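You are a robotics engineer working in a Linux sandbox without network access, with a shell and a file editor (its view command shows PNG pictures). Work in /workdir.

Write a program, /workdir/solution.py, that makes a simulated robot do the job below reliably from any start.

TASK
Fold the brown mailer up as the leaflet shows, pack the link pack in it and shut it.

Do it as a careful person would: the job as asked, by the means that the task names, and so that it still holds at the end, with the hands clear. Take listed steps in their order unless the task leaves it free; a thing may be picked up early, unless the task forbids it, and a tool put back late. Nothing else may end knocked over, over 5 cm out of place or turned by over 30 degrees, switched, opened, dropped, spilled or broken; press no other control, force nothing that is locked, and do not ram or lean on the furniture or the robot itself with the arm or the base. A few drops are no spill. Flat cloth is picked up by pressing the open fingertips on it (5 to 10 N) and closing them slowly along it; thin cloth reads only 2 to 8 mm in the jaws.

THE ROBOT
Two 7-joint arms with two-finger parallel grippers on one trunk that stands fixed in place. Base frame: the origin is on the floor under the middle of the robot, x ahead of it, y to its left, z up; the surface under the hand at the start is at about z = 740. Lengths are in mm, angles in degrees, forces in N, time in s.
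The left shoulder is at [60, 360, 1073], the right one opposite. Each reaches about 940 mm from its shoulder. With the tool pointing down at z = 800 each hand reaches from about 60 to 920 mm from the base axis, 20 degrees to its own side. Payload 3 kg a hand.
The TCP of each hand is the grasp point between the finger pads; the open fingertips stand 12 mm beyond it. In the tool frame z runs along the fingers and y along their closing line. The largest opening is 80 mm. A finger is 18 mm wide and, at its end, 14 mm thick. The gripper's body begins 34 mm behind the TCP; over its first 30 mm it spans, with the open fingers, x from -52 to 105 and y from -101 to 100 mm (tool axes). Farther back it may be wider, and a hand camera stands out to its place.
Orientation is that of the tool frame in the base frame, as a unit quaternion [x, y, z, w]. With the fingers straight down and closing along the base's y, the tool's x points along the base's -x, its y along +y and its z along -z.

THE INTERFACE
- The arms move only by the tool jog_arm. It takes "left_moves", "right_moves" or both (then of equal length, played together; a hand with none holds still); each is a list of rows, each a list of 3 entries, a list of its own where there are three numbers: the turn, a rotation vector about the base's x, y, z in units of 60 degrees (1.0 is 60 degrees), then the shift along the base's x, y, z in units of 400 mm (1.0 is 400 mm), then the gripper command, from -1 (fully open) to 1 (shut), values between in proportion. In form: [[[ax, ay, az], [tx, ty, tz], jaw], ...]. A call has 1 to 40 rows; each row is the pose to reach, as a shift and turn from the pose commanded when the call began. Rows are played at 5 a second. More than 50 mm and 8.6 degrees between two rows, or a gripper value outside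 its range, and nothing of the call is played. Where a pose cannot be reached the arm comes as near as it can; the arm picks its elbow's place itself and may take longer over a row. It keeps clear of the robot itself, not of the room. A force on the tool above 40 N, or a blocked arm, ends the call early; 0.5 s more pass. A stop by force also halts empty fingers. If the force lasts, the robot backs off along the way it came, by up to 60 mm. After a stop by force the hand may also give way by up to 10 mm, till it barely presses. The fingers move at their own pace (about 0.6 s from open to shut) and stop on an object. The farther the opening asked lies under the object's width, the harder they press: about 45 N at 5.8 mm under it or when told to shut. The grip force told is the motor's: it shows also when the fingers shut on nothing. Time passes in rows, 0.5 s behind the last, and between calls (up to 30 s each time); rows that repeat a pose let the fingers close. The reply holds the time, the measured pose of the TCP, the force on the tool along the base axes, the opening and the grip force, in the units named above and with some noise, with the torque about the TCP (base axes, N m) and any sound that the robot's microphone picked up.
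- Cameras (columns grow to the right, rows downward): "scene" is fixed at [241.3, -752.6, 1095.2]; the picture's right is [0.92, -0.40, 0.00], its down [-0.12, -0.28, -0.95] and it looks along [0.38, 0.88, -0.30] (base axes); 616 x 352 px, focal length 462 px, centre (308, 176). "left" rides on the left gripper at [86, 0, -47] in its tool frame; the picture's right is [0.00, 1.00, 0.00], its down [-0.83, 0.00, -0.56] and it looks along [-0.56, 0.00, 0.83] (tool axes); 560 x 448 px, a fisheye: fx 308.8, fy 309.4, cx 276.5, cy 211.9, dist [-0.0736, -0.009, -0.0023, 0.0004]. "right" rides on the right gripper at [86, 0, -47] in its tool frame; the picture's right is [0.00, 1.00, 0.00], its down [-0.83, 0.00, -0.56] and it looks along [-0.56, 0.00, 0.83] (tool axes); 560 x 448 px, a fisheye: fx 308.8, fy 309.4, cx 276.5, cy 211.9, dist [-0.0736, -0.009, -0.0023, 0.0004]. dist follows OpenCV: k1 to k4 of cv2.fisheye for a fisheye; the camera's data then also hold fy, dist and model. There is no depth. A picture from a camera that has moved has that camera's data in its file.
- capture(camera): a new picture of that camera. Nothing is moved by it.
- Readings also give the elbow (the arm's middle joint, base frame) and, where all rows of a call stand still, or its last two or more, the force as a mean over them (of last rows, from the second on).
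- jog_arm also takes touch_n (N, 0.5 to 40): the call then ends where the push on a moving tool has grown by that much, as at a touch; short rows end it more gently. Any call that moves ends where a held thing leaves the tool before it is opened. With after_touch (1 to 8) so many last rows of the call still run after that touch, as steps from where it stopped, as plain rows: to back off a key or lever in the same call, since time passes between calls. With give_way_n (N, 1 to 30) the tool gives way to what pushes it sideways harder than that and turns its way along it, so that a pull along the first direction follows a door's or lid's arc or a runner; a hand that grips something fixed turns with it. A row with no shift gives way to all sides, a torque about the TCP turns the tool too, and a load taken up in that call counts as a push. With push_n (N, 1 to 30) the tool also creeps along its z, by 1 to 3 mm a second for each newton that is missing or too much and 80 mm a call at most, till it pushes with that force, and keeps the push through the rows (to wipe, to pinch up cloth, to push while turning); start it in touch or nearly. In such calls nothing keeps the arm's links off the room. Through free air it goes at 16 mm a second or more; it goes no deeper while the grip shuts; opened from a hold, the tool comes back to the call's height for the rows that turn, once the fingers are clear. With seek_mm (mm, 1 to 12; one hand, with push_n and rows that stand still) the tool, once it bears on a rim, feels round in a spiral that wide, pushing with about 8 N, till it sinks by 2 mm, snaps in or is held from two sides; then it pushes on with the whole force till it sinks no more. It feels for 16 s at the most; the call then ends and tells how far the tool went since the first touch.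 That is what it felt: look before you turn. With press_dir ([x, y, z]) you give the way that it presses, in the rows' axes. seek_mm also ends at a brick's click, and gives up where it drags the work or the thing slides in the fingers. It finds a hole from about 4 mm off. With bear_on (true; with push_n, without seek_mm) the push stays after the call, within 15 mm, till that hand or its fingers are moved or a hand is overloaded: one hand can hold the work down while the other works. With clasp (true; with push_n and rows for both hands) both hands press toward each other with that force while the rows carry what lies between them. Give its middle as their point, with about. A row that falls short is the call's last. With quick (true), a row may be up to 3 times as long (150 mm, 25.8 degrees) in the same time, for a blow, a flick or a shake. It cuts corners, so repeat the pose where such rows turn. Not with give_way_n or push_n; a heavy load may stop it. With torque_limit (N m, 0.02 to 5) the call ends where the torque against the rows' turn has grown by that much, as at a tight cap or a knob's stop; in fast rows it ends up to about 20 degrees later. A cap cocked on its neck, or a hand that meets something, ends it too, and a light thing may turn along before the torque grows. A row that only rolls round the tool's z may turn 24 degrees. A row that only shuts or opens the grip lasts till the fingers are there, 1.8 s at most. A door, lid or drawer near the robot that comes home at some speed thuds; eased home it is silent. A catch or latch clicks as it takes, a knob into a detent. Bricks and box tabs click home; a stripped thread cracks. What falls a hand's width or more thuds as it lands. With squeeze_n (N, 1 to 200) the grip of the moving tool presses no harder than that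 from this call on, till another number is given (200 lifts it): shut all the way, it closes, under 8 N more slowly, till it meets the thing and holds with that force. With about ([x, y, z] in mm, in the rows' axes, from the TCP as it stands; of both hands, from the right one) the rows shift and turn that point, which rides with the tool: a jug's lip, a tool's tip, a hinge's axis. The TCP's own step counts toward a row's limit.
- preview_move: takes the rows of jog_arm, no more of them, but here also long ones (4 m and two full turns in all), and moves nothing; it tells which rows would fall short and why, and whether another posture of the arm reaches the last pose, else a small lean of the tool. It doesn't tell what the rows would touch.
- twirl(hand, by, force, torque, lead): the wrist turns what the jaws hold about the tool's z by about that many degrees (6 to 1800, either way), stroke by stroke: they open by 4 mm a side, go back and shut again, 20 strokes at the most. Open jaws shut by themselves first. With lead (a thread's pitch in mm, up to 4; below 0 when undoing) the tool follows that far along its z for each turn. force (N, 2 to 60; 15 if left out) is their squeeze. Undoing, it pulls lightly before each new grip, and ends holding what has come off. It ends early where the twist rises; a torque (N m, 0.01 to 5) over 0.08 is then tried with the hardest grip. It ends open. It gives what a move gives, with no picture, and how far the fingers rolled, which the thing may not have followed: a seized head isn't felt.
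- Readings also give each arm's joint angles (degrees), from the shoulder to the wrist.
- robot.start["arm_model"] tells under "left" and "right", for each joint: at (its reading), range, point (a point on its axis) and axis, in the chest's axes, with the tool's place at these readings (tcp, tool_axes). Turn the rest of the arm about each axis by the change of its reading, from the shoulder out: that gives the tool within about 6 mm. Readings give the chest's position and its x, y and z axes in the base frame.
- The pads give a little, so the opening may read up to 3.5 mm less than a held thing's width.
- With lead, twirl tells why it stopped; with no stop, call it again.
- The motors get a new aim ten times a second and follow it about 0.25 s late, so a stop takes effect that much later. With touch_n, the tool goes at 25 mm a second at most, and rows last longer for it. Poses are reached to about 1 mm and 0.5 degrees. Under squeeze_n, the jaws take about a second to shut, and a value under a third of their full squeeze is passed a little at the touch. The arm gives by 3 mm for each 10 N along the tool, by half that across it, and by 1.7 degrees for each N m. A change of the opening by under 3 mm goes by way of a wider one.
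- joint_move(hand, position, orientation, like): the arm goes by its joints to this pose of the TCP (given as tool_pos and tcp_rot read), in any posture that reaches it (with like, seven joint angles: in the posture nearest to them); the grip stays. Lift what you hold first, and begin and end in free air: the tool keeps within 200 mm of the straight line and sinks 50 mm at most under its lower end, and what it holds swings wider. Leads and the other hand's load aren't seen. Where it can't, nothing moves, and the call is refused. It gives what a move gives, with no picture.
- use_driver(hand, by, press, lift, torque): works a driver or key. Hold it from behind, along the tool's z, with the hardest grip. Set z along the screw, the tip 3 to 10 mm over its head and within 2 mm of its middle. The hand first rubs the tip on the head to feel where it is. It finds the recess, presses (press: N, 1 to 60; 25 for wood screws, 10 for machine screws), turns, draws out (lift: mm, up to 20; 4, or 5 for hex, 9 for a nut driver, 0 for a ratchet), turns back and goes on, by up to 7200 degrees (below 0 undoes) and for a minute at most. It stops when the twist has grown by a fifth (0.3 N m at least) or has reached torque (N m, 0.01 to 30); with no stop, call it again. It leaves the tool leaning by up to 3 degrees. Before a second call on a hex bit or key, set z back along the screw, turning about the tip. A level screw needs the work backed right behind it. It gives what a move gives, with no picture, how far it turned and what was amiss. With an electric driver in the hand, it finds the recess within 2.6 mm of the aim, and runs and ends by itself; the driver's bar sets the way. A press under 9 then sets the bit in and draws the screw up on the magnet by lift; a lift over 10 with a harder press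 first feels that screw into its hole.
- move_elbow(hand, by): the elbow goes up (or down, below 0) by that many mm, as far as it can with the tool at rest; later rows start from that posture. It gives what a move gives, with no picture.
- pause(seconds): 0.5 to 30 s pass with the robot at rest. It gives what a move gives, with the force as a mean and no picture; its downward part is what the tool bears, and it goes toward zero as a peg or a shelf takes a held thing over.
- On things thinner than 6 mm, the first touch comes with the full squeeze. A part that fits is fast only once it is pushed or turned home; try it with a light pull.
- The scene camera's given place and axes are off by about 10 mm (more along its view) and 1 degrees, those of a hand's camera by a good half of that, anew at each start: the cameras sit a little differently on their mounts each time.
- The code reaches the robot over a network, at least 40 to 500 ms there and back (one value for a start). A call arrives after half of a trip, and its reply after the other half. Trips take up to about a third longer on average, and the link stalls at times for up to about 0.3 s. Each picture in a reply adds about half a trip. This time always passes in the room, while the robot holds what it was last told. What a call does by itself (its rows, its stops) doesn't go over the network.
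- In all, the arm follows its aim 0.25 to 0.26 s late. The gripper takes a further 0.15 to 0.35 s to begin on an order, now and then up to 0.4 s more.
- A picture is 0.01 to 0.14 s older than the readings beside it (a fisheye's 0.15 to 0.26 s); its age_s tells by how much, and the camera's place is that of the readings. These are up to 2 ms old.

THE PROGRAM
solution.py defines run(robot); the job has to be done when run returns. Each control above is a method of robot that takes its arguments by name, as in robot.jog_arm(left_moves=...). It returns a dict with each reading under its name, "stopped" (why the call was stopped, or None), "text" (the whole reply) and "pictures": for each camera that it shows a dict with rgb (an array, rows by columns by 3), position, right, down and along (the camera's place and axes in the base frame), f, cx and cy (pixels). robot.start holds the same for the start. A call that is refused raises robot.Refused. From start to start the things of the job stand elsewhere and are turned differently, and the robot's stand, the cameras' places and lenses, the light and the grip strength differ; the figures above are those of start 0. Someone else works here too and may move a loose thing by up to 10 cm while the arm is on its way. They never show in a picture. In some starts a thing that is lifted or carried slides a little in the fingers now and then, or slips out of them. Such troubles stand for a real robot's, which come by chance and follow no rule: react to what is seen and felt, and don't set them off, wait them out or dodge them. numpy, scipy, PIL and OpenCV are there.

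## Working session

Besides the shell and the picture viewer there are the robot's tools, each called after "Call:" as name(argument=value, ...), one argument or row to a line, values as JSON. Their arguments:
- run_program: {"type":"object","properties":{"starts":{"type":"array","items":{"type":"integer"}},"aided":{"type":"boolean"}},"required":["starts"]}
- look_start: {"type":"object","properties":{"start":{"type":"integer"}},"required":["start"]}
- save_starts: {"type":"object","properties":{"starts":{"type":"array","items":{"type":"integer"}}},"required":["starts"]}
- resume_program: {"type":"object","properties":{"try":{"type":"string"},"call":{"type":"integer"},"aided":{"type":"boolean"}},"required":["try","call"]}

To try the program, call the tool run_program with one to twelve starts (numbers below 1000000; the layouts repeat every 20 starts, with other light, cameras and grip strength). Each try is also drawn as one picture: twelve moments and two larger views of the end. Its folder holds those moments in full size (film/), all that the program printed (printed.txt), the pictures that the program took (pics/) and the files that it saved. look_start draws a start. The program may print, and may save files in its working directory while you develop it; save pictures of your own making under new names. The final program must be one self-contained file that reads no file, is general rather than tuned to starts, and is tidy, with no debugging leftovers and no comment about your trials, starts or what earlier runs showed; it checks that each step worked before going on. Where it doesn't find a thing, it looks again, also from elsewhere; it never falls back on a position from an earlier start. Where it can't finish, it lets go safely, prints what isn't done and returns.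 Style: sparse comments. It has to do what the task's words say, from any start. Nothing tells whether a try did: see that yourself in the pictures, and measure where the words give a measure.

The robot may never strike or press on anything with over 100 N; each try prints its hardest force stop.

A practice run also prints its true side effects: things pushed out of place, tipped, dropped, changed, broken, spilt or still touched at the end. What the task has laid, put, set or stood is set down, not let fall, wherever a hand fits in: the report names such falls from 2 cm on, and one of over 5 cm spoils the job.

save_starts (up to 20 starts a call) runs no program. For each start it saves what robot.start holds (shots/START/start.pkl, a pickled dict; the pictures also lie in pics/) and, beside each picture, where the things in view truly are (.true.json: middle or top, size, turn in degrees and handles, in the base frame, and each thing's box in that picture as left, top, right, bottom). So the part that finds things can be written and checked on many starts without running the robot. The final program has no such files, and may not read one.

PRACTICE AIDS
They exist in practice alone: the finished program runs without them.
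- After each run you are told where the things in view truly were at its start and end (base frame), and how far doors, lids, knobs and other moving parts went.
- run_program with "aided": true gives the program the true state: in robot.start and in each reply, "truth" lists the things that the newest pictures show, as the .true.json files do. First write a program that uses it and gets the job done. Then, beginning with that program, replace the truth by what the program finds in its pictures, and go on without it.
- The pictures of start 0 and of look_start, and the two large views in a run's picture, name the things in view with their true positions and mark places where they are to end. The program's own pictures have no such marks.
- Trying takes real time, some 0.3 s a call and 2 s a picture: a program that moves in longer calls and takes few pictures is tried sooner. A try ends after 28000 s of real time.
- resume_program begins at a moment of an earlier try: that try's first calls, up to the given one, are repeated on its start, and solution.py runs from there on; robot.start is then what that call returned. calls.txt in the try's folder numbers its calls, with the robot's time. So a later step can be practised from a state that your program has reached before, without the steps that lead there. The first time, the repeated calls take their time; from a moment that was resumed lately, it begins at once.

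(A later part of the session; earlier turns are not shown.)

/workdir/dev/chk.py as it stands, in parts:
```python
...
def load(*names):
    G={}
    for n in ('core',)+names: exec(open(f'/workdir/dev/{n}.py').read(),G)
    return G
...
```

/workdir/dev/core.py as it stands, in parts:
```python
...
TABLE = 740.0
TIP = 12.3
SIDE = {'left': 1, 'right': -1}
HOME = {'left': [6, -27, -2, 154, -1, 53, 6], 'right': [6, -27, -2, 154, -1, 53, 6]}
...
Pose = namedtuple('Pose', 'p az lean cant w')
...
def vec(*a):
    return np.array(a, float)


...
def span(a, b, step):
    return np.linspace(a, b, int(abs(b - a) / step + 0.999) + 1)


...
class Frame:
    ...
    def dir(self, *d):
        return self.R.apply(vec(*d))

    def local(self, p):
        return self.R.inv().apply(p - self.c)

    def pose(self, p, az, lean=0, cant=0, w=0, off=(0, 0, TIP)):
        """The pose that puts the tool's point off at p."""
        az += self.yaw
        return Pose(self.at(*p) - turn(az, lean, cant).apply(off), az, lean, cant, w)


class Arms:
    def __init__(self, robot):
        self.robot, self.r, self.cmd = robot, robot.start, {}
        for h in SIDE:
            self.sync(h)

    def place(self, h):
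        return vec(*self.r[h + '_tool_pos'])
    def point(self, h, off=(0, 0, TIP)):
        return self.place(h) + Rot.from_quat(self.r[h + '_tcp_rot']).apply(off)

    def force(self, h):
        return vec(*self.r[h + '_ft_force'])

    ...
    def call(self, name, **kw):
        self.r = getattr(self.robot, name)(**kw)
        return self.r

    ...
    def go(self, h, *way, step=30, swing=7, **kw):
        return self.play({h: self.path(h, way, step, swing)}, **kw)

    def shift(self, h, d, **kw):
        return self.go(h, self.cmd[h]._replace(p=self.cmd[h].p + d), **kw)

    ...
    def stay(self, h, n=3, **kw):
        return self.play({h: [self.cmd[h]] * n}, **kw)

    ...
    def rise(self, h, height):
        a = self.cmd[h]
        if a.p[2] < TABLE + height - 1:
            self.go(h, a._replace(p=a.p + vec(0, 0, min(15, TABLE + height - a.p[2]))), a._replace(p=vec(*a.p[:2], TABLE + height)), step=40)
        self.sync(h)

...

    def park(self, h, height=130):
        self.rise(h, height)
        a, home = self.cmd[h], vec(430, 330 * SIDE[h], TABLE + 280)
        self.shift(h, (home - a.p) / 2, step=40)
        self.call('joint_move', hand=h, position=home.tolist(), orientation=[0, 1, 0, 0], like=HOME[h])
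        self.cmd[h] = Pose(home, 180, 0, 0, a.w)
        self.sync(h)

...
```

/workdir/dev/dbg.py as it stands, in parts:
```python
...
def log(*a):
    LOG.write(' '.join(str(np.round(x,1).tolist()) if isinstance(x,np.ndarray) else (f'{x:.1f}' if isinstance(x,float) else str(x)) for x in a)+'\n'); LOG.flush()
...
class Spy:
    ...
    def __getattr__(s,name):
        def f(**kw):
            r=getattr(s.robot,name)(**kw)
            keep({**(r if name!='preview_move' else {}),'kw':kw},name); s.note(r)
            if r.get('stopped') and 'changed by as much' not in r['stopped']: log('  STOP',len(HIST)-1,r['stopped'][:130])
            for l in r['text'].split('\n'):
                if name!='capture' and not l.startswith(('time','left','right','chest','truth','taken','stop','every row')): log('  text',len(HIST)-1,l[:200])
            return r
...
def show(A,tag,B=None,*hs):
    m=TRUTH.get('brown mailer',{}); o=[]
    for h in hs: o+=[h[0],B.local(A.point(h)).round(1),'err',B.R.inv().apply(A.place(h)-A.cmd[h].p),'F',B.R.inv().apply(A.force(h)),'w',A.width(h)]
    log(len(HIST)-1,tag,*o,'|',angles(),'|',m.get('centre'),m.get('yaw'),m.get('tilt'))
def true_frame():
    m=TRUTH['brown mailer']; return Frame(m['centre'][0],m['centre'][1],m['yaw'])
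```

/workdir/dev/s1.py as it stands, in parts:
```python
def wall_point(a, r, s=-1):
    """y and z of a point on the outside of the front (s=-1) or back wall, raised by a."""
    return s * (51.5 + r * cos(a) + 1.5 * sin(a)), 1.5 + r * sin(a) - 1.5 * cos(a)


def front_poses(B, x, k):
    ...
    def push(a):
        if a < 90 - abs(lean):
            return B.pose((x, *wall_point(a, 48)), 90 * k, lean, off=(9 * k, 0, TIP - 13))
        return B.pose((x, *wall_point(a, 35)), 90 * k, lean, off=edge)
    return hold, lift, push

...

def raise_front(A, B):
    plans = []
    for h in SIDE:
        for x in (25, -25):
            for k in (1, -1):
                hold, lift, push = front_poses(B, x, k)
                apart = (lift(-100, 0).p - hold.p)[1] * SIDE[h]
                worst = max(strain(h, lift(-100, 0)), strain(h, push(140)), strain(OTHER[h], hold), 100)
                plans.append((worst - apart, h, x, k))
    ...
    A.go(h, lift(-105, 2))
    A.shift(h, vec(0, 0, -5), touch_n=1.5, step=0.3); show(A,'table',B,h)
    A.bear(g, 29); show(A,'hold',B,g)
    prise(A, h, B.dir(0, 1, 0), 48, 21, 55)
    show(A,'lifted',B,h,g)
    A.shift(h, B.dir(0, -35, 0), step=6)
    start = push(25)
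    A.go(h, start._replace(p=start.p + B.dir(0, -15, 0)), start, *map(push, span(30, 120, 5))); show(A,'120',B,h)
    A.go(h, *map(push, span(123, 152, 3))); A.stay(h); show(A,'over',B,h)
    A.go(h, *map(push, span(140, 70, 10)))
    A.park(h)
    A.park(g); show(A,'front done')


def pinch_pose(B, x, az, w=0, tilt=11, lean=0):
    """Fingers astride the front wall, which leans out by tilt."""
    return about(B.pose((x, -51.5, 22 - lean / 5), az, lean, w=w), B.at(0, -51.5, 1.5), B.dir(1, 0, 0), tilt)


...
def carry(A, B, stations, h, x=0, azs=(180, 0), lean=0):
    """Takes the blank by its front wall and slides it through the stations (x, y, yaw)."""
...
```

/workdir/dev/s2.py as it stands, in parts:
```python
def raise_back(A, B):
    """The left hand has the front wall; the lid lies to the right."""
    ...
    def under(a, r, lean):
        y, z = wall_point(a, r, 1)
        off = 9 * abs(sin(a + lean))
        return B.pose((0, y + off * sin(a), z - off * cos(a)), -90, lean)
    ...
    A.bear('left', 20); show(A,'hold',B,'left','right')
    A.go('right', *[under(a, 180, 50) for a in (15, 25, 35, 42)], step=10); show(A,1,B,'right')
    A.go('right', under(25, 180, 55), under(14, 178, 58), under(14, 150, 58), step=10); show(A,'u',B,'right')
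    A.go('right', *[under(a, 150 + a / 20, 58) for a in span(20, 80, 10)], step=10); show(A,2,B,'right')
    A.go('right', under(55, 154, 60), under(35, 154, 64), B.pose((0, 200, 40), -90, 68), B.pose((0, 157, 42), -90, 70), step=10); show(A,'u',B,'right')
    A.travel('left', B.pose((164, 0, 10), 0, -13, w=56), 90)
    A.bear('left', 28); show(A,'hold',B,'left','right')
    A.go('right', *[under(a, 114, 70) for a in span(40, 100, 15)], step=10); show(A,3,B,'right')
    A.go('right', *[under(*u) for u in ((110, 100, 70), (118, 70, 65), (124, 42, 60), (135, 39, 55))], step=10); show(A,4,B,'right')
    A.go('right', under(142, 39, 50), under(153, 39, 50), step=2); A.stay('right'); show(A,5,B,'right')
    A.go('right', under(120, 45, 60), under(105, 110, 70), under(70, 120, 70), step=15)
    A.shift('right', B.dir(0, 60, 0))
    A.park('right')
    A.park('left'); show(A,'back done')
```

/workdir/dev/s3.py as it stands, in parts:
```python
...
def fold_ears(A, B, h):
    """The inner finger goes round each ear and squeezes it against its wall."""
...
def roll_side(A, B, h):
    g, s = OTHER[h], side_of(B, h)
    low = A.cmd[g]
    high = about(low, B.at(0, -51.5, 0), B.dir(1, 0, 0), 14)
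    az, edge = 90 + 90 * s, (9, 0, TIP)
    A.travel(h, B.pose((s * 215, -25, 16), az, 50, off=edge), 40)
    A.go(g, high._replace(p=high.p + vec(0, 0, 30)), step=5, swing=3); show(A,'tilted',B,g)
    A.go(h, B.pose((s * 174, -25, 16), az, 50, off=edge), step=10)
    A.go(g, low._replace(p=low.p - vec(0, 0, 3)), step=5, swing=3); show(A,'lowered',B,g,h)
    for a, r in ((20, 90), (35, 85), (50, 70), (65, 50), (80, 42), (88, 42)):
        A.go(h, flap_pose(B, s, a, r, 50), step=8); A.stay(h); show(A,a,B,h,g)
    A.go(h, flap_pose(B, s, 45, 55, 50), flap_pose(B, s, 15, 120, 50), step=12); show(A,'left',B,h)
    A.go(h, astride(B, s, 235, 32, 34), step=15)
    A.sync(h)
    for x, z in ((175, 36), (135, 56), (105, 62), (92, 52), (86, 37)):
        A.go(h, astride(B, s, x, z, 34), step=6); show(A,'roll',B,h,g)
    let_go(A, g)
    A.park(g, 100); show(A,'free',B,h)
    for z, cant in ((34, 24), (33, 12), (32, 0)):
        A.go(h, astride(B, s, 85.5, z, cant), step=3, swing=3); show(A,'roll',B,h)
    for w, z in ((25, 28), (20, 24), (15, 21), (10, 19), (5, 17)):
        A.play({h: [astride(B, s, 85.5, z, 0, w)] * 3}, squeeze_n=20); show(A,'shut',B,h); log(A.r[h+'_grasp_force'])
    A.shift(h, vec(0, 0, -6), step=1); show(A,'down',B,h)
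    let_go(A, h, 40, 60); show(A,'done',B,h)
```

```bash
cd /workdir; cat dev/e12.py; python3 - <<'E'
s=open('dev/s1.py').read()
s=s.replace("""        return B.pose((x, *wall_point(a, 35)), 90 * k, lean, off=edge)
""","""        return B.pose((x, *wall_point(a, 37)), 90 * k, lean, off=(9 * k * np.clip((180 - abs(lean) - a) / 8, -1, 1), 0, TIP))
""")
s=s.replace("""def raise_front(A, B):""","""def overbend(A, B, h, s, pose, goal=152):
    \"\"\"Presses a wall on until it really lies at goal; it then springs back to about upright.\"\"\"
    a = 146
    for _ in range(5):
        A.go(h, pose(a), step=1.5)
        A.stay(h)
        edges = [B.local(A.point(h, (e, 0, TIP))) for e in (-9, 9)]
        bent = max(np.degrees(np.arctan2(z - 1.5, s * y - 51.5) + 1.5 / np.hypot(z - 1.5, s * y - 51.5)) for _, y, z in edges); show(A,f'over {a:.0f} {bent:.1f}',B,h)
        if bent > goal - 1 or np.linalg.norm(A.force(h)) > 27:
            break
        a += min(1.4 * (goal - bent), 10)


def raise_front(A, B):""")
s=s.replace("""    A.go(h, *map(push, span(123, 152, 3))); A.stay(h); show(A,'over',B,h)
    A.go(h, *map(push, span(140, 70, 10)))
""","""    A.go(h, *map(push, span(123, 143, 4)))
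    overbend(A, B, h, -1, push)
    A.go(h, *map(push, span(146, 74, 3.5)))
""")
s=s.replace("w=0, tilt=11, lean=0","w=0, tilt=3, lean=0")
open('dev/s1.py','w').write(s)
s=open('dev/s2.py').read()
i=s.index("    A.go('right', *[under(*u) for u in ((110"); j=s.index("    A.shift('right', B.dir(0, 60, 0))")
s=s[:i]+"""    A.go('right', *[under(*u) for u in ((110, 100, 70), (118, 70, 65), (124, 46, 60), (135, 48, 52))], step=10); show(A,4,B,'right')
    overbend(A, B, 'right', 1, lambda a: under(a, 48, 50))
    A.go('right', *[under(a, 46, np.interp(a, (105, 135), (68, 50))) for a in span(146, 74, 3)])
"""+s[j:]
open('dev/s2.py','w').write(s)
E
cat > dev/e19.py <<'E'
def run(robot):
    A=Arms(Spy(robot)); A.robot.capture(camera='scene'); B=true_frame()
    raise_front(A,B); A.robot.capture(camera='scene'); B=true_frame()
    B=carry(A,B,[(B.c[0],-90,B.yaw),(B.c[0],-90,180)],'left')
    raise_back(A,B); A.robot.capture(camera='scene'); B=true_frame()
    B=carry(A,B,[(B.c[0],-90,-90)],'left',-48,(180,),-25)
    fold_ears(A,B,'right'); A.robot.capture(camera='scene'); show(A,'end')
    roll_side(A,true_frame(),'right'); A.robot.capture(camera='scene'); A.robot.capture(camera='right')
E
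./mk core dbg s1 s2 s3 e19
```

```text
def run(robot):
    A=Arms(Spy(robot)); A.park('left'); A.park('right')
    raise_front(A,true_frame())
    A.robot.capture(camera='scene'); B=true_frame()
    carry(A,B,[(B.c[0],-90,B.yaw),(B.c[0],-90,180)]); let_go(A,'right'); A.park('right'); A.robot.capture(camera='scene'); show(A,'end')
```

Call:
run_program(
  starts=[16],
  aided=true,
)

```text
start 16: the program crashed; ended at 170 s after 75 calls; force stops 0; side effects: none; picture: runs/037_start16/film.png
truly, at the start (base frame, mm): brown mailer middle [464.0, -106.0, 741.0], turned -148.0 degrees; link pack middle [446.0, 184.0, 755.0], turned -1.0 degrees; brown mailer inside top [466.0, -109.0, 743.0], turned -148.0 degrees; brown mailer right lid wing middle [468.0, -281.0, 741.0], turned to 0.0 degrees (shut 90.0, open 0.0); brown mailer tuck flap middle [580.0, -293.0, 741.0], turned to -0.0 degrees (shut 90.0, open 0.0); brown mailer lid middle [543.0, -233.0, 741.0], turned to -0.0 degrees (shut 90.0, open 0.0); brown mailer right back ear middle [416.0, -222.0, 741.0], turned to 0.0 degrees (shut 90.0, open 0.0); brown mailer back wall middle [504.0, -170.0, 741.0], turned to -0.0 degrees (shut 90.0, open 0.0); brown mailer left lid wing middle [619.0, -187.0, 741.0], turned to 0.0 degrees (shut 90.0, open 0.0); brown mailer right outer wall middle [373.0, -162.0, 741.0], turned to -0.0 degrees (shut 90.0, open 0.0); brown mailer right wall top middle [350.0, -177.0, 741.0], turned to -0.0 degrees (shut 90.0, open 0.0); brown mailer left back ear middle [590.0, -115.0, 741.0], turned to 0.0 degrees (shut 90.0, open 0.0); brown mailer right inner wall middle [327.0, -191.0, 741.0], turned to 0.0 degrees (shut 90.0, open 0.0); brown mailer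 left front ear middle [512.0, 11.0, 741.0], turned to -0.0 degrees (shut 90.0, open 0.0); brown mailer left outer wall middle [556.0, -49.0, 741.0], turned to -0.0 degrees (shut 90.0, open 0.0); brown mailer right front ear middle [339.0, -96.0, 741.0], turned to -0.0 degrees (shut 90.0, open 0.0)
truly, at the end (base frame, mm): brown mailer middle [467.0, -86.0, 742.0], turned -180.0 degrees; link pack middle [446.0, 184.0, 755.0], turned -1.0 degrees; brown mailer inside top [467.0, -90.0, 743.0], turned -180.0 degrees; brown mailer front wall middle [467.0, -31.0, 765.0], turned to 83.2 degrees (shut 90.0, open 0.0); brown mailer right front ear middle [365.0, -28.0, 764.0], turned to -11.4 degrees (shut 90.0, open 0.0); brown mailer left front ear middle [569.0, -27.0, 763.0], turned to -11.4 degrees (shut 90.0, open 0.0); brown mailer tuck flap middle [467.0, -148.0, 909.0], turned to 1.1 degrees (shut 90.0, open 0.0); brown mailer lid middle [467.0, -144.0, 839.0], turned to 1.4 degrees (shut 90.0, open 0.0); brown mailer right lid wing middle [378.0, -144.0, 840.0], turned to 0.1 degrees (shut 90.0, open 0.0); brown mailer left lid wing middle [557.0, -144.0, 840.0], turned to 0.2 degrees (shut 90.0, open 0.0); brown mailer right outer wall middle [360.0, -86.0, 742.0], turned to -0.0 degrees (shut 90.0, open 0.0); brown mailer back wall middle [467.0, -139.0, 766.0], turned to 85.3 degrees (shut 90.0, open 0.0); brown mailer left outer wall middle [575.0, -85.0, 741.0], turned to 0.0 degrees (shut 90.0, open 0.0); brown mailer right wall top middle [332.0, -86.0, 742.0], turned to -0.4 degrees (shut 90.0, open 0.0); brown mailer left wall top middle [602.0, -85.0, 741.0], turned to 0.0 degrees (shut 90.0, open 0.0); brown mailer right back ear middle [366.0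, -143.0, 764.0], turned to -10.4 degrees (shut 90.0, open 0.0)
truly, parts that move: brown mailer right lid wing turns from 90 (shut) to 0 (open) degrees: 0 at the start, 0 to 0.1 on the way, 0.1 at the end; brown mailer tuck flap turns from 90 (shut) to 0 (open) degrees: -0 at the start, -0 to 3.1 on the way, 1.1 at the end; brown mailer lid turns from 90 (shut) to 0 (open) degrees: -0 at the start, -0 to 12.6 on the way, 1.4 at the end; brown mailer right back ear turns from 90 (shut) to 0 (open) degrees: 0 at the start, -28.1 to 0.1 on the way, -10.4 at the end; brown mailer back wall turns from 90 (shut) to 0 (open) degrees: -0 at the start, -0 to 148.8 on the way, 85.3 at the end; brown mailer left lid wing turns from 90 (shut) to 0 (open) degrees: 0 at the start, 0 to 0.2 on the way, 0.2 at the end; brown mailer right outer wall turns from 90 (shut) to 0 (open) degrees: -0 at the start, -0 to 1 on the way, -0 at the end; brown mailer right wall top turns from 90 (shut) to 0 (open) degrees: -0 at the start, -0.5 to -0 on the way, -0.4 at the end
Traceback (most recent call last):
  File "solution.py", line 455, in run
    B=carry(A,B,[(B.c[0],-90,-90)],'left',-48,(180,),-25)
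  File "solution.py", line 352, in carry
    A.travel(h, first._replace(p=first.p + turn(*first[1:4]).apply([0, 0, -45])), 130, first.az)
    ~~~~~~~~^^^^^^^^^^^^^^^^^^^^^^^^^^^^^^^^^^^^^^^^^^^^^^^^^^^^^^^^^^^^^^^^^^^^^^^^^^^^^^^^^^^^
  File "solution.py", line 197, in travel
    raise Trouble('the %s arm was stopped on its way' % h)
<run_path>.Trouble: the left arm was stopped on its way
```

```bash
cd /workdir; ./lg | sed -E 's/err \[[^]]*\] //g; s/lfe=-2 //; s/ l \[.*w [0-9.]+ \|/ |/' | cut -c1-200; ./clr - 15
```

```text
plan -39 left -25 -1 True
6 table |  | [464.0, -106.0, 741.0] -148.0 0
8 hold r [25.6, 15.3, 8.7] F [7.2, -4.7, 31.1] w 79.9 |  | [464.0, -106.0, 741.0] -148.0 0
   N 10.2 [-5.9, 8.3, 3.5] 
   N 17.6 [-8.3, 15.6, 6.6] 
   N 18.5 [-8.5, 16.5, 6.6] 
   N 20.5 [-8.9, 18.6, 7.3] 
17 lifted | fw=52 | [467.0, -108.0, 741.0] -149.0 0
19 120 | fw=111 | [467.0, -108.0, 741.0] -149.0 0
22 over 146 141.3 | fw=136 lfe=-4 rfe=-4 | [467.0, -108.0, 741.0] -149.0 0
24 over 156 151.1 | fw=147 lfe=-30 rfe=-30 | [468.0, -108.0, 741.0] -149.0 0
31 front done | fw=83 lfe=-12 rfe=-12 | [467.0, -108.0, 742.0] -149.0 0
35 pinch | fw=87 lfe=-12 rfe=-12 | [467.0, -107.0, 742.0] -149.0 0
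36 carried | fw=87 lfe=-12 rfe=-12 | [467.0, -91.0, 742.0] -180.0 0
40 tilted | fw=56 lfe=-12 rfe=-12 | [466.0, -88.0, 786.0] 180.0 6
[466.0, -306.0, 762.0]
42 lowered | fw=89 lfe=-12 rfe=-12 | [467.0, -89.0, 745.0] -180.0 3
44 free | fw=83 lfe=-12 rfe=-12 | [467.0, -89.0, 744.0] -180.0 3
[467.0, -308.0, 761.0]
49 hold | bw=4 fw=83 lfe=-12 l=3 rfe=-12 | [467.0, -86.0, 741.0] -180.0 0
50 1 r [0.6, 192.4, 115.5] F [0.5, 1.4, -0.8] w 0.2 | bw=32 fw=83 lfe=-12 l=13 rfe=-12 tf=3 | [467.0, -86.0, 741.0] -180.0 0
51 u r [0.9, 200.1, 30.0] F [0.3, 1.0, -0.1] w 0.2 | bw=16 fw=83 lfe=-12 l=3 rfe=-12 tf=2 | [467.0, -86.0, 741.0] -180.0 0
52 2 r [0.8, 85.7, 154.3] F [0.6, 1.2, 0.0] w 0.2 | bw=71 fw=83 lfe=-12 l=10 rfe=-12 tf=2 | [467.0, -86.0, 741.0] -180.0 0
53 u r [1.1, 157.2, 43.7] F [0.7, -0.5, -0.3] w 0.2 | bw=31 fw=83 lfe=-11 rfe=-11 tf=2 | [467.0, -86.0, 741.0] -180.0 0
57 hold | bw=31 fw=83 lfe=-11 rfe=-11 | [467.0, -86.0, 742.0] -180.0 0
58 3 r [2.7, 35.0, 116.0] F [-0.9, 1.5, -0.3] w 0.2 | bw=94 fw=83 lfe=-11 l=7 rfe=-11 | [467.0, -86.0, 744.0] -180.0 2
59 4 r [0.6, 21.4, 38.7] F [-1.0, 3.5, -0.1] w 0.2 | bw=127 fw=83 lfe=-11 l=2 rfe=-11 | [467.0, -86.0, 742.0] -180.0 0
61 over 146 141.6 r [0.6, 15.8, 34.0] F [0.1, 2.3, 5.9] w 0.2 | bw=138 fw=83 lbe=-4 lfe=-11 l=2 rbe=-4 rfe=-11 | [467.0, -86.0, 741.0] -180.0 0
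63 over 156 148.7 r [0.6, 12.4, 30.4] F [3.2, 5.8, 11.1] w 0.2 | bw=144 fw=83 lbe=-17 lfe=-11 l=2 rbe=-17 rfe=-11 | [467.0, -86.0, 741.0] -180.0 0
65 over 161 152.7 r [0.5, 10.8, 28.1] F [4.0, 4.6, 14.7] w 0.2 | bw=149 fw=83 lbe=-28 lfe=-11 l=2 rbe=-28 rfe=-11 | [467.0, -86.0, 741.0] -180.0 0
  STOP 73 stopped (left hand): the arm was blocked (forearm on something outside); the commanded pose is now the measured one
  text 73 the left forearm leant on something, up to 19 N
73 back done | bw=85 fw=83 lbe=-10 lfe=-11 rbe=-10 rfe=-11 | [467.0, -86.0, 742.0] -180.0 0
  STOP 75 stopped in row 15 (left hand): the arm was blocked; the commanded pose is now the measured one
  text 75 the left forearm leant on something, up to 18 N
24:L:body-R:cam 12.7; 37:R:bbox-t:table 3.9; 57.5:R:body-tuck flap -25.0; 57.5:R:bbox-tuck flap -17.3; 57.5:R:bbox-lid -1.5; 58.5:R:cam-tuck flap -11.5; 58.5:R:cam-lid -5.7; 58.5:R:stalk-tuck flap 4.2; 58.5:R:stalk-lid 4.4
```

```bash
cd /workdir; python3 - <<'E'
import pickle,json
H=pickle.load(open('/workdir/runs/037_start16/hist.pkl','rb'))
for i in (30,33,36,46,55,57,70,71,72,73,74,75):
    r=H[i]; print(i,r['tag'],r['left_tool_pos'],r['left_joint angles'],r['left_elbow'])
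H=pickle.load(open('/workdir/runs/034_start16/hist.pkl','rb'))
for i in (24,26,35,36,37,38):
    r=H[i]; print(i,r['tag'],r['left_tool_pos'],r['left_joint angles'],r['left_elbow'])
E
./mont - 'film/*' 3 0.7 6:12
```

```text
30 jog_arm [429.8, 330.3, 1020.1] [6.1, -27.7, -1.5, 154.5, -0.7, 53.2, 5.2] [-11.0, 369.5, 1390.6]
33 jog_arm [439.5, -60.6, 819.4] [34.0, 26.9, 12.9, 125.3, -11.5, 26.0, -93.3] [229.9, 224.9, 1318.3]
36 jog_arm [466.6, -37.4, 773.6] [24.5, 34.6, 17.5, 122.7, -19.7, 22.9, -123.0] [270.2, 234.4, 1291.6]
46 jog_arm [468.5, -73.9, 771.5] [44.3, 36.5, 2.3, 115.5, -2.5, 28.0, -42.0] [236.9, 179.4, 1277.9]
55 jog_arm [301.8, -90.6, 764.0] [89.8, 31.7, -23.6, 136.2, 0.5, 9.5, 69.7] [92.5, 130.8, 1301.1]
57 jog_arm [301.8, -89.6, 756.6] [88.7, 32.8, -22.7, 135.8, 0.8, 9.0, 69.2] [95.3, 123.6, 1296.1]
70 joint_move [302.2, -90.7, 756.5] [88.8, 32.9, -22.7, 135.6, 0.9, 9.0, 69.3] [96.4, 124.7, 1297.7]
71 jog_arm [300.5, -87.9, 859.4] [98.5, 16.2, -34.1, 139.9, -7.4, 21.1, 72.8] [84.5, 199.4, 1356.6]
72 jog_arm [366.4, 118.3, 939.8] [83.4, -24.4, -49.0, 160.2, -48.4, 34.6, 75.5] [112.9, 448.4, 1384.0]
73 joint_move [377.4, 133.1, 946.3] [78.6, -24.6, -46.1, 159.8, -45.4, 36.1, 71.2] [102.0, 451.2, 1381.9]
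74 capture [377.4, 133.1, 946.3] [78.6, -24.6, -46.1, 159.8, -45.4, 36.1, 71.2] [102.0, 451.2, 1381.9]
75 jog_arm [458.7, 50.1, 907.1] [132.3, -34.4, -103.2, 141.6, -41.8, 25.8, -31.0] [249.8, 449.7, 1321.1]
24 jog_arm [300.3, -90.1, 762.0] [87.5, 31.4, -22.0, 136.1, -3.9, 9.6, 72.5] [102.4, 131.4, 1304.4]
26 jog_arm [300.7, -89.5, 756.3] [86.6, 32.2, -21.2, 135.9, -3.5, 9.0, 72.0] [103.6, 131.2, 1301.2]
35 joint_move [300.9, -90.2, 756.4] [86.6, 32.3, -21.2, 135.7, -3.5, 9.1, 72.1] [102.3, 127.1, 1299.6]
36 jog_arm [301.1, -88.5, 857.9] [94.0, 15.9, -30.0, 139.5, -10.1, 21.4, 74.2] [90.6, 204.1, 1356.8]
37 jog_arm [363.8, 120.8, 937.9] [78.6, -22.9, -44.1, 161.1, -45.5, 33.0, 73.3] [103.0, 436.1, 1386.4]
38 joint_move [429.7, 329.8, 1020.0] [6.3, -27.6, -1.8, 154.4, -0.8, 53.4, 5.2] [-13.5, 371.0, 1390.1]
/workdir/runs/037_start16 6
```

View /workdir/dev/t.png

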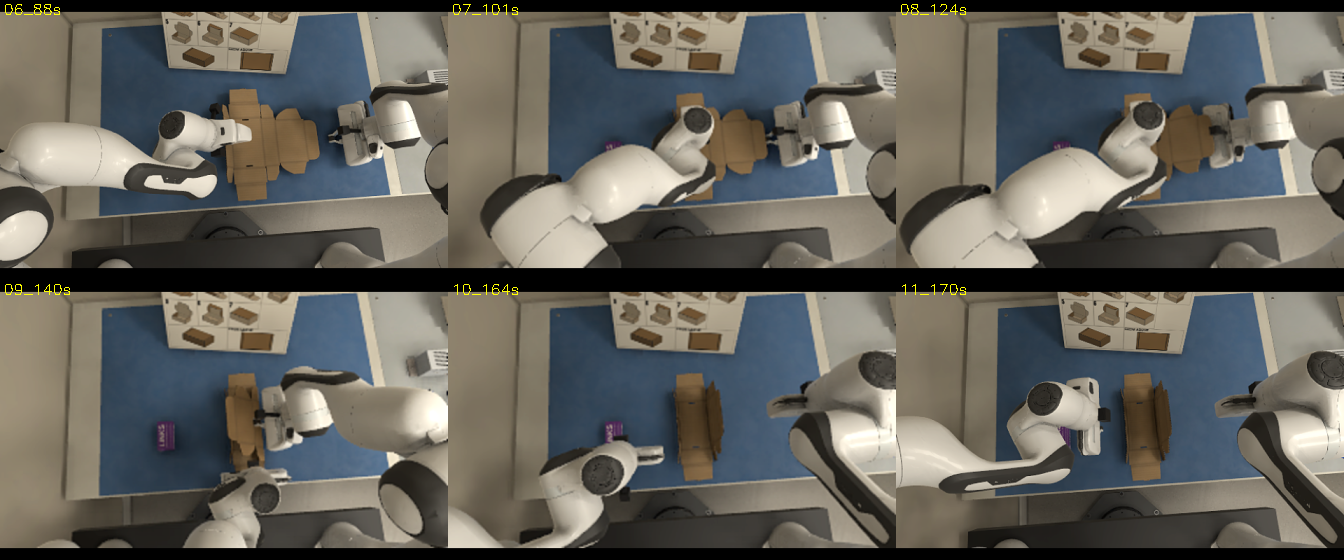

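```bash
cd /workdir; python3 - <<'E'
s=open('dev/core.py').read()
s=s.replace("""    def park(self, h, height=130):
        self.rise(h, height)
        a, home = self.cmd[h], vec(430, 330 * SIDE[h], TABLE + 280)
        self.shift(h, (home - a.p) / 2, step=40)
        self.call('joint_move', hand=h, position=home.tolist(), orientation=[0, 1, 0, 0], like=HOME[h])
        self.cmd[h] = Pose(home, 180, 0, 0, a.w)
""","""    def park(self, h, height=170):
        self.rise(h, height)
        home = vec(430, 330 * SIDE[h], TABLE + 280)
        self.call('joint_move', hand=h, position=home.tolist(), orientation=[0, 1, 0, 0], like=HOME[h])
        self.cmd[h] = Pose(home, 180, 0, 0, self.cmd[h].w)
""")
open('dev/core.py','w').write(s)
s=open('dev/s1.py').read()
s=s.replace("goal=152","goal=156")
open('dev/s1.py','w').write(s)
s=open('dev/s3.py').read()
s=s.replace("A.park(g, 100)","A.park(g)")
open('dev/s3.py','w').write(s)
s=open('dev/dbg.py').read()
s=s.replace("""            for l in r['text'].split('\\n'):""","""            for h in SIDE:
                if abs(r.get(h+'_elbow',[0,0])[1])>405: log('  ELBOW',len(HIST)-1,h,r[h+'_elbow'])
            for l in r['text'].split('\\n'):""")
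open('dev/dbg.py','w').write(s)
E
./mk core dbg s1 s2 s3 e19
```

```text
(no output)
```

Call:
run_program(
  starts=[16],
  aided=true,
)

```text
start 16: the program ran to its end; ended at 286 s after 137 calls; force stops 0; side effects: none; picture: runs/038_start16/film.png
truly, at the start (base frame, mm): brown mailer middle [464.0, -106.0, 741.0], turned -148.0 degrees; link pack middle [446.0, 184.0, 755.0], turned -1.0 degrees; brown mailer inside top [466.0, -109.0, 743.0], turned -148.0 degrees; brown mailer right lid wing middle [468.0, -281.0, 741.0], turned to 0.0 degrees (shut 90.0, open 0.0); brown mailer tuck flap middle [580.0, -293.0, 741.0], turned to -0.0 degrees (shut 90.0, open 0.0); brown mailer lid middle [543.0, -233.0, 741.0], turned to -0.0 degrees (shut 90.0, open 0.0); brown mailer right back ear middle [416.0, -222.0, 741.0], turned to 0.0 degrees (shut 90.0, open 0.0); brown mailer back wall middle [504.0, -170.0, 741.0], turned to -0.0 degrees (shut 90.0, open 0.0); brown mailer left lid wing middle [619.0, -187.0, 741.0], turned to 0.0 degrees (shut 90.0, open 0.0); brown mailer right outer wall middle [373.0, -162.0, 741.0], turned to -0.0 degrees (shut 90.0, open 0.0); brown mailer right wall top middle [350.0, -177.0, 741.0], turned to -0.0 degrees (shut 90.0, open 0.0); brown mailer left back ear middle [590.0, -115.0, 741.0], turned to 0.0 degrees (shut 90.0, open 0.0); brown mailer right inner wall middle [327.0, -191.0, 741.0], turned to 0.0 degrees (shut 90.0, open 0.0); brown mailer left front ear middle [512.0, 11.0, 741.0], turned to -0.0 degrees (shut 90.0, open 0.0); brown mailer left outer wall middle [556.0, -49.0, 741.0], turned to -0.0 degrees (shut 90.0, open 0.0); brown mailer right front ear middle [339.0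, -96.0, 741.0], turned to -0.0 degrees (shut 90.0, open 0.0)
truly, at the end (base frame, mm): brown mailer middle [470.0, -90.0, 741.0], turned -89.0 degrees; link pack middle [446.0, 184.0, 755.0], turned -1.0 degrees; brown mailer inside top [474.0, -90.0, 743.0], turned -89.0 degrees; brown mailer right inner wall middle [472.0, -181.0, 794.0], turned to 65.0 degrees (shut 90.0, open 0.0); brown mailer right wall top middle [473.0, -203.0, 783.0], turned to 43.5 degrees (shut 90.0, open 0.0); brown mailer right outer wall middle [472.0, -189.0, 760.0], turned to 51.4 degrees (shut 90.0, open 0.0); brown mailer right back ear middle [505.0, -171.0, 767.0], turned to 85.7 degrees (shut 90.0, open 0.0); brown mailer right lid wing middle [539.0, -178.0, 839.0], turned to 0.1 degrees (shut 90.0, open 0.0); brown mailer right front ear middle [404.0, -190.0, 761.0], turned to -36.4 degrees (shut 90.0, open 0.0); brown mailer lid middle [536.0, -89.0, 838.0], turned to -0.2 degrees (shut 90.0, open 0.0); brown mailer front wall middle [414.0, -92.0, 765.0], turned to 79.5 degrees (shut 90.0, open 0.0); brown mailer back wall middle [525.0, -89.0, 765.0], turned to 81.3 degrees (shut 90.0, open 0.0); brown mailer tuck flap middle [547.0, -89.0, 908.0], turned to 1.0 degrees (shut 90.0, open 0.0); brown mailer left lid wing middle [534.0, 0.0, 839.0], turned to 0.2 degrees (shut 90.0, open 0.0); brown mailer left front ear middle [399.0, 6.0, 761.0], turned to -35.0 degrees (shut 90.0, open 0.0); brown mailer left back ear middle [528.0, 12.0, 763.0], turned to -15.4 degrees (shut 90.0, open 0.0)
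truly, parts that move: brown mailer right lid wing turns from 90 (shut) to 0 (open) degrees: 0 at the start, 0 to 0.1 on the way, 0.1 at the end; brown mailer tuck flap turns from 90 (shut) to 0 (open) degrees: -0 at the start, -0 to 3.2 on the way, 1 at the end; brown mailer lid turns from 90 (shut) to 0 (open) degrees: -0 at the start, -0.2 to 12.5 on the way, -0.2 at the end; brown mailer right back ear turns from 90 (shut) to 0 (open) degrees: 0 at the start, -37.3 to 171.1 on the way, 85.7 at the end; brown mailer back wall turns from 90 (shut) to 0 (open) degrees: -0 at the start, -0 to 151.5 on the way, 81.3 at the end; brown mailer left lid wing turns from 90 (shut) to 0 (open) degrees: 0 at the start, 0 to 0.2 on the way, 0.2 at the end; brown mailer right outer wall turns from 90 (shut) to 0 (open) degrees: -0 at the start, -0 to 90.9 on the way, 51.4 at the end; brown mailer right wall top turns from 90 (shut) to 0 (open) degrees: -0 at the start, -1 to 76.7 on the way, 43.5 at the end
```

```bash
cd /workdir; ./lg | sed -E 's/err \[[^]]*\] //g; s/l[fb]e=-[0-9]+ //g; s/ l \[.*w [0-9.]+ \|/ |/' | grep -v '^   N' | cut -c1-200; ./clr - 15
```

```text
plan -39 left -25 -1 True
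6 table |  | [464.0, -106.0, 741.0] -148.0 0
8 hold r [26.0, 15.5, 8.4] F [7.4, -2.1, 28.7] w 79.9 |  | [464.0, -106.0, 741.0] -148.0 0
13 lifted | fw=49 | [467.0, -108.0, 741.0] -149.0 0
15 120 | fw=112 | [467.0, -108.0, 741.0] -149.0 0
18 over 146 140.8 | fw=137 rfe=-5 | [467.0, -108.0, 741.0] -149.0 0
20 over 156 150.2 | fw=147 rfe=-28 | [467.0, -108.0, 741.0] -149.0 0
22 over 164 160.2 | fw=158 rfe=-70 | [467.0, -108.0, 741.0] -149.0 0
27 front done | fw=91 rfe=-35 | [467.0, -108.0, 742.0] -149.0 0
31 pinch | fw=87 rfe=-35 | [467.0, -107.0, 742.0] -149.0 0
32 carried | fw=87 rfe=-35 | [467.0, -90.0, 742.0] -180.0 0
  ELBOW 33 right [285.2, -411.2, 1304.9]
  ELBOW 34 right [284.6, -410.5, 1305.5]
  ELBOW 35 right [284.6, -410.5, 1305.5]
36 tilted | fw=60 rfe=-35 | [468.0, -90.0, 789.0] 180.0 3
[467.0, -309.0, 779.0]
38 lowered | fw=90 rfe=-35 | [467.0, -89.0, 745.0] -180.0 3
40 free | fw=90 rfe=-35 | [468.0, -89.0, 744.0] -180.0 3
[468.0, -308.0, 760.0]
45 hold | bw=4 fw=90 l=3 rfe=-35 | [468.0, -87.0, 741.0] -180.0 0
46 1 r [-0.8, 191.6, 113.6] F [0.1, 1.5, -0.9] w 0.1 | bw=31 fw=90 l=12 rfe=-35 tf=3 | [468.0, -87.0, 741.0] -180.0 0
47 u r [0.1, 197.8, 28.6] F [0.5, 0.2, 0.1] w 0.1 | bw=16 fw=90 l=3 rfe=-35 tf=2 | [468.0, -87.0, 741.0] -180.0 0
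48 2 r [-0.6, 84.9, 152.6] F [0.2, 0.9, -0.9] w 0.1 | bw=72 fw=90 l=10 rfe=-35 tf=2 | [468.0, -87.0, 741.0] -180.0 0
49 u r [-0.6, 156.8, 41.9] F [-0.7, -0.3, 0.2] w 0.1 | bw=31 fw=90 rfe=-35 tf=2 | [469.0, -87.0, 741.0] -180.0 0
53 hold | bw=31 fw=90 rfe=-35 tf=2 | [468.0, -87.0, 742.0] -180.0 0
54 3 r [0.7, 35.0, 113.8] F [-0.2, 1.0, -1.3] w 0.1 | bw=94 fw=90 l=7 rfe=-35 | [468.0, -87.0, 744.0] -180.0 1
55 4 r [0.1, 21.0, 36.6] F [-0.3, 4.1, 1.4] w 0.1 | bw=129 fw=90 rfe=-35 | [469.0, -86.0, 742.0] -180.0 0
57 over 146 142.7 r [0.2, 16.0, 32.8] F [1.8, 5.7, 3.7] w 0.1 | bw=139 fw=90 rbe=-6 rfe=-35 | [469.0, -86.0, 741.0] -179.0 0
59 over 156 149.6 r [0.1, 13.1, 29.2] F [4.7, 6.9, 12.8] w 0.1 | bw=146 fw=90 rbe=-20 rfe=-35 | [469.0, -86.0, 741.0] -179.0 0
61 over 165 155.1 r [-0.0, 10.9, 26.1] F [8.7, 9.0, 20.3] w 0.1 | bw=152 fw=90 rbe=-37 rfe=-35 | [469.0, -86.0, 741.0] -179.0 0
67 back done | bw=87 fw=90 rbe=-16 rfe=-35 | [469.0, -86.0, 741.0] -179.0 0
71 pinch | bw=87 fw=87 rbe=-16 rfe=-35 | [469.0, -85.0, 742.0] -179.0 0
72 carried | bw=84 fw=87 rbe=-16 rfe=-35 | [468.0, -88.0, 742.0] -90.0 0
75 ear r [118.5, 81.6, 33.0] F [-0.0, -0.1, -0.6] w 32.2 | bw=84 fw=87 rbe=6 rfe=-35 | [467.0, -89.0, 742.0] -90.0 0
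76 ear r [113.1, 61.9, 33.0] F [1.4, 0.3, -0.2] w 32.2 | bw=90 fw=88 rbe=32 rfe=-35 | [467.0, -89.0, 742.0] -90.0 1
77 ear r [99.6, 48.7, 32.9] F [0.1, 0.7, -0.1] w 32.2 | bw=90 fw=87 rbe=62 rfe=-35 | [467.0, -89.0, 742.0] -90.0 0
78 ear r [87.0, 44.8, 32.9] F [0.6, 0.6, 0.5] w 32.0 | bw=90 fw=87 rbe=83 rfe=-35 | [468.0, -89.0, 742.0] -90.0 0
79 ear r [80.4, 58.9, 33.6] F [1.0, -0.9, 0.8] w 32.0 | bw=77 fw=87 rbe=96 rfe=-35 | [469.0, -88.0, 742.0] -89.0 0
80 ear r [65.8, 58.2, 33.2] F [0.8, -1.0, 0.2] w 32.4 | bw=77 fw=87 rbe=133 rfe=-35 | [468.0, -88.0, 742.0] -89.0 0
82 squeezed r [65.7, 58.0, 33.5] F [0.4, -1.1, 3.0] w 8.7 | bw=79 fw=87 rbe=171 rfe=-35 | [468.0, -89.0, 742.0] -89.0 0
84 out r [150.8, 56.9, 33.9] F [0.3, -0.3, -0.2] w 31.5 | bw=76 fw=87 rbe=95 rfe=-35 | [468.0, -89.0, 742.0] -90.0 0
86 ear r [118.2, -84.2, 33.5] F [0.2, -0.4, 0.5] w 31.5 | bw=76 fw=87 rbe=95 rfe=-35 | [468.0, -89.0, 742.0] -90.0 0
87 ear r [114.4, -65.7, 33.8] F [-0.9, 0.1, 0.0] w 31.5 | bw=76 fw=87 rbe=95 rfe=-34 | [468.0, -89.0, 742.0] -90.0 0
88 ear r [98.7, -52.2, 33.7] F [0.6, -0.6, 0.1] w 31.5 | bw=76 fw=87 rbe=95 rfe=-18 | [468.0, -89.0, 742.0] -90.0 0
89 ear r [86.4, -47.7, 34.1] F [-0.0, -0.6, 0.1] w 31.6 | bw=76 fw=87 rbe=95 rfe=-18 | [468.0, -89.0, 742.0] -90.0 0
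90 ear r [80.1, -54.5, 33.8] F [0.1, 0.8, -0.8] w 31.5 | bw=76 fw=87 rbe=95 rfe=-27 | [468.0, -89.0, 742.0] -90.0 0
91 ear r [66.5, -54.7, 33.7] F [-0.0, -0.2, -0.8] w 31.5 | bw=76 fw=87 rbe=95 rfe=-27 | [468.0, -89.0, 742.0] -90.0 0
93 squeezed r [66.6, -54.7, 33.7] F [-0.1, -1.1, 0.8] w 9.2 | bw=76 fw=87 rbe=95 rfe=-27 | [468.0, -89.0, 742.0] -90.0 0
95 out r [150.1, -59.2, 33.8] F [0.8, -0.3, -0.1] w 32.0 | bw=76 fw=87 rbe=95 rfe=-27 | [468.0, -89.0, 742.0] -90.0 0
96 end | bw=76 fw=87 rbe=95 rfe=-27 | [468.0, -89.0, 742.0] -90.0 0
99 tilted | bw=76 fw=67 rbe=95 rfe=-27 | [467.0, -89.0, 765.0] -90.0 7
101 lowered | bw=76 fw=87 rbe=95 rfe=-27 riw=4 row=8 rwt=5 | [469.0, -89.0, 742.0] -90.0 0
103 20 r [172.2, -25.0, 23.8] F [3.4, 0.1, 0.6] w 0.0 | bw=76 fw=87 rbe=95 rfe=-27 riw=10 row=13 rwt=10 | [469.0, -89.0, 741.0] -90.0 0
105 35 r [158.9, -24.8, 42.3] F [1.4, -0.4, -0.8] w 0.0 | bw=76 fw=87 rbe=95 rfe=-27 riw=7 row=30 rwt=8 | [469.0, -89.0, 742.0] -90.0 0
107 50 r [136.9, -25.0, 48.9] F [0.3, 1.0, -1.4] w 0.0 | bw=76 fw=87 rbe=95 rfe=-27 riw=4 row=47 rwt=6 | [469.0, -89.0, 742.0] -90.0 0
109 65 r [114.0, -25.1, 43.5] F [2.3, 0.3, -0.4] w 0.0 | bw=76 fw=87 rbe=95 rfe=-32 row=63 rwt=2 | [469.0, -89.0, 742.0] -90.0 0
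111 80 r [99.0, -24.6, 41.6] F [2.1, 0.3, -0.1] w 0.0 | bw=76 fw=87 rbe=95 rfe=-45 row=79 | [469.0, -89.0, 742.0] -90.0 0
113 88 r [93.2, -25.1, 43.8] F [2.0, -0.0, -3.0] w 0.0 | bw=76 fw=87 rbe=95 rfe=-59 row=86 | [469.0, -89.0, 742.0] -90.0 0
114 left r [202.6, -25.3, 23.4] F [0.1, -0.1, -0.1] w 0.0 | bw=76 fw=87 rbe=95 rfe=-36 row=44 | [469.0, -89.0, 741.0] -90.0 0
116 roll r [166.0, -0.0, 48.0] F [8.8, -2.9, 11.3] w 29.6 | bw=76 fw=87 rbe=95 rfe=-36 row=49 | [469.0, -89.0, 741.0] -90.0 0
117 roll r [122.9, -0.5, 63.6] F [1.2, 0.3, -0.3] w 29.8 | bw=76 fw=87 rbe=95 rfe=-42 riw=3 row=77 rwt=4 | [469.0, -89.0, 742.0] -90.0 0
118 roll r [93.3, 0.7, 69.5] F [2.0, -0.1, -1.3] w 29.5 | bw=76 fw=87 rbe=95 rfe=-66 riw=10 row=90 rwt=13 | [469.0, -88.0, 742.0] -89.0 0
119 roll r [79.8, 0.2, 60.6] F [0.7, 0.6, 2.3] w 30.2 | bw=76 fw=87 rbe=95 rfe=-68 riw=13 row=90 rwt=35 | [469.0, -88.0, 742.0] -89.0 0
120 roll r [73.6, 0.0, 46.1] F [0.8, -1.2, 5.6] w 30.4 | bw=76 fw=87 rbe=95 rfe=-63 riw=16 row=89 rwt=69 | [469.0, -88.0, 741.0] -89.0 0
124 free r [73.7, 0.5, 45.5] F [0.1, -1.0, 2.8] w 30.3 | bw=78 fw=82 rbe=98 rfe=-55 riw=10 row=88 rwt=77 | [469.0, -88.0, 741.0] -89.0 0
125 roll r [72.6, 0.7, 42.3] F [0.7, -0.7, 7.7] w 30.4 | bw=78 fw=82 rbe=102 rfe=-55 riw=30 row=91 rwt=73 | [469.0, -88.0, 741.0] -89.0 0
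126 roll r [70.3, 0.7, 37.4] F [-0.8, 0.1, 3.6] w 30.0 | bw=78 fw=81 rbe=97 rfe=-55 riw=52 row=90 rwt=70 | [469.0, -88.0, 742.0] -89.0 0
127 roll r [70.7, 0.1, 33.1] F [1.5, -0.5, 3.9] w 30.4 | bw=79 fw=81 rbe=91 rfe=-53 riw=62 row=88 rwt=72 | [469.0, -89.0, 742.0] -90.0 0
128 shut r [72.4, 0.3, 28.2] F [-0.8, -0.9, 2.6] w 25.2 | bw=79 fw=81 rbe=89 rfe=-52 riw=79 row=88 rwt=70 | [469.0, -88.0, 742.0] -90.0 0
1.4
129 shut r [74.3, -0.0, 23.8] F [-0.4, 0.2, 2.2] w 20.7 | bw=79 fw=81 rbe=89 rfe=-53 riw=91 row=88 rwt=68 | [469.0, -88.0, 742.0] -90.0 0
2.1
130 shut r [78.0, -0.1, 20.0] F [0.3, -0.5, 2.4] w 15.8 | bw=80 fw=80 rbe=89 rfe=-54 riw=101 row=89 rwt=67 | [469.0, -89.0, 742.0] -90.0 0
3.1
131 shut r [79.5, -0.0, 19.0] F [0.4, -0.6, 2.5] w 11.0 | bw=80 fw=80 rbe=90 rfe=-54 riw=109 row=90 rwt=68 | [469.0, -89.0, 742.0] -90.0 0
4.2
132 shut r [82.8, -0.1, 16.5] F [-1.2, -0.1, 0.3] w 9.1 | bw=81 fw=80 rbe=90 rfe=-54 riw=113 row=90 rwt=67 | [469.0, -92.0, 742.0] -90.0 1
17.9
133 down r [82.8, -0.1, 16.1] F [3.3, -4.7, 16.5] w 9.1 | bw=81 fw=81 rbe=90 rfe=-54 riw=113 row=90 rwt=67 | [469.0, -92.0, 742.0] -90.0 0
135 done r [82.6, 0.9, 70.1] F [0.1, -0.3, 0.1] w 40.1 | bw=81 fw=80 rbe=86 rfe=-36 riw=65 row=51 rwt=44 | [470.0, -90.0, 741.0] -89.0 0
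21:L:body-left front ear 3.6; 22:L:body-R:cam 1.6; 22:L:l7-R:cam 14.7; 33:R:bbox-t:table 4.3; 53.5:R:body-tuck flap -23.9; 53.5:R:body-lid 5.4; 53.5:R:bbox-tuck flap -16.4; 53.5:R:bbox-lid -3.4; 53.5:R:l7-tuck flap 6.8; 54.5:R:cam-tuck flap -11.0; 54.5:R:cam-lid -7.2; 54.5:R:stalk-lid 3.5; 54.5:R:stalk-tuck flap 3.5; 77:L:body-left lid wing 3.6; 77:L:body-lid 4.0; 78:R:cam-right lid wing 4.2; 83:R:bbox-right wall top 1.7; 83:R:body-right lid wing 4.9; 83:R:bbox-right outer wall 6.6; 83.5:R:bbox-right inner wall 1.6; 91:R:body-right front ear -0.0; 91:R:bbox-right front ear 5.6; 134:R:body-right wall top 7.0
```

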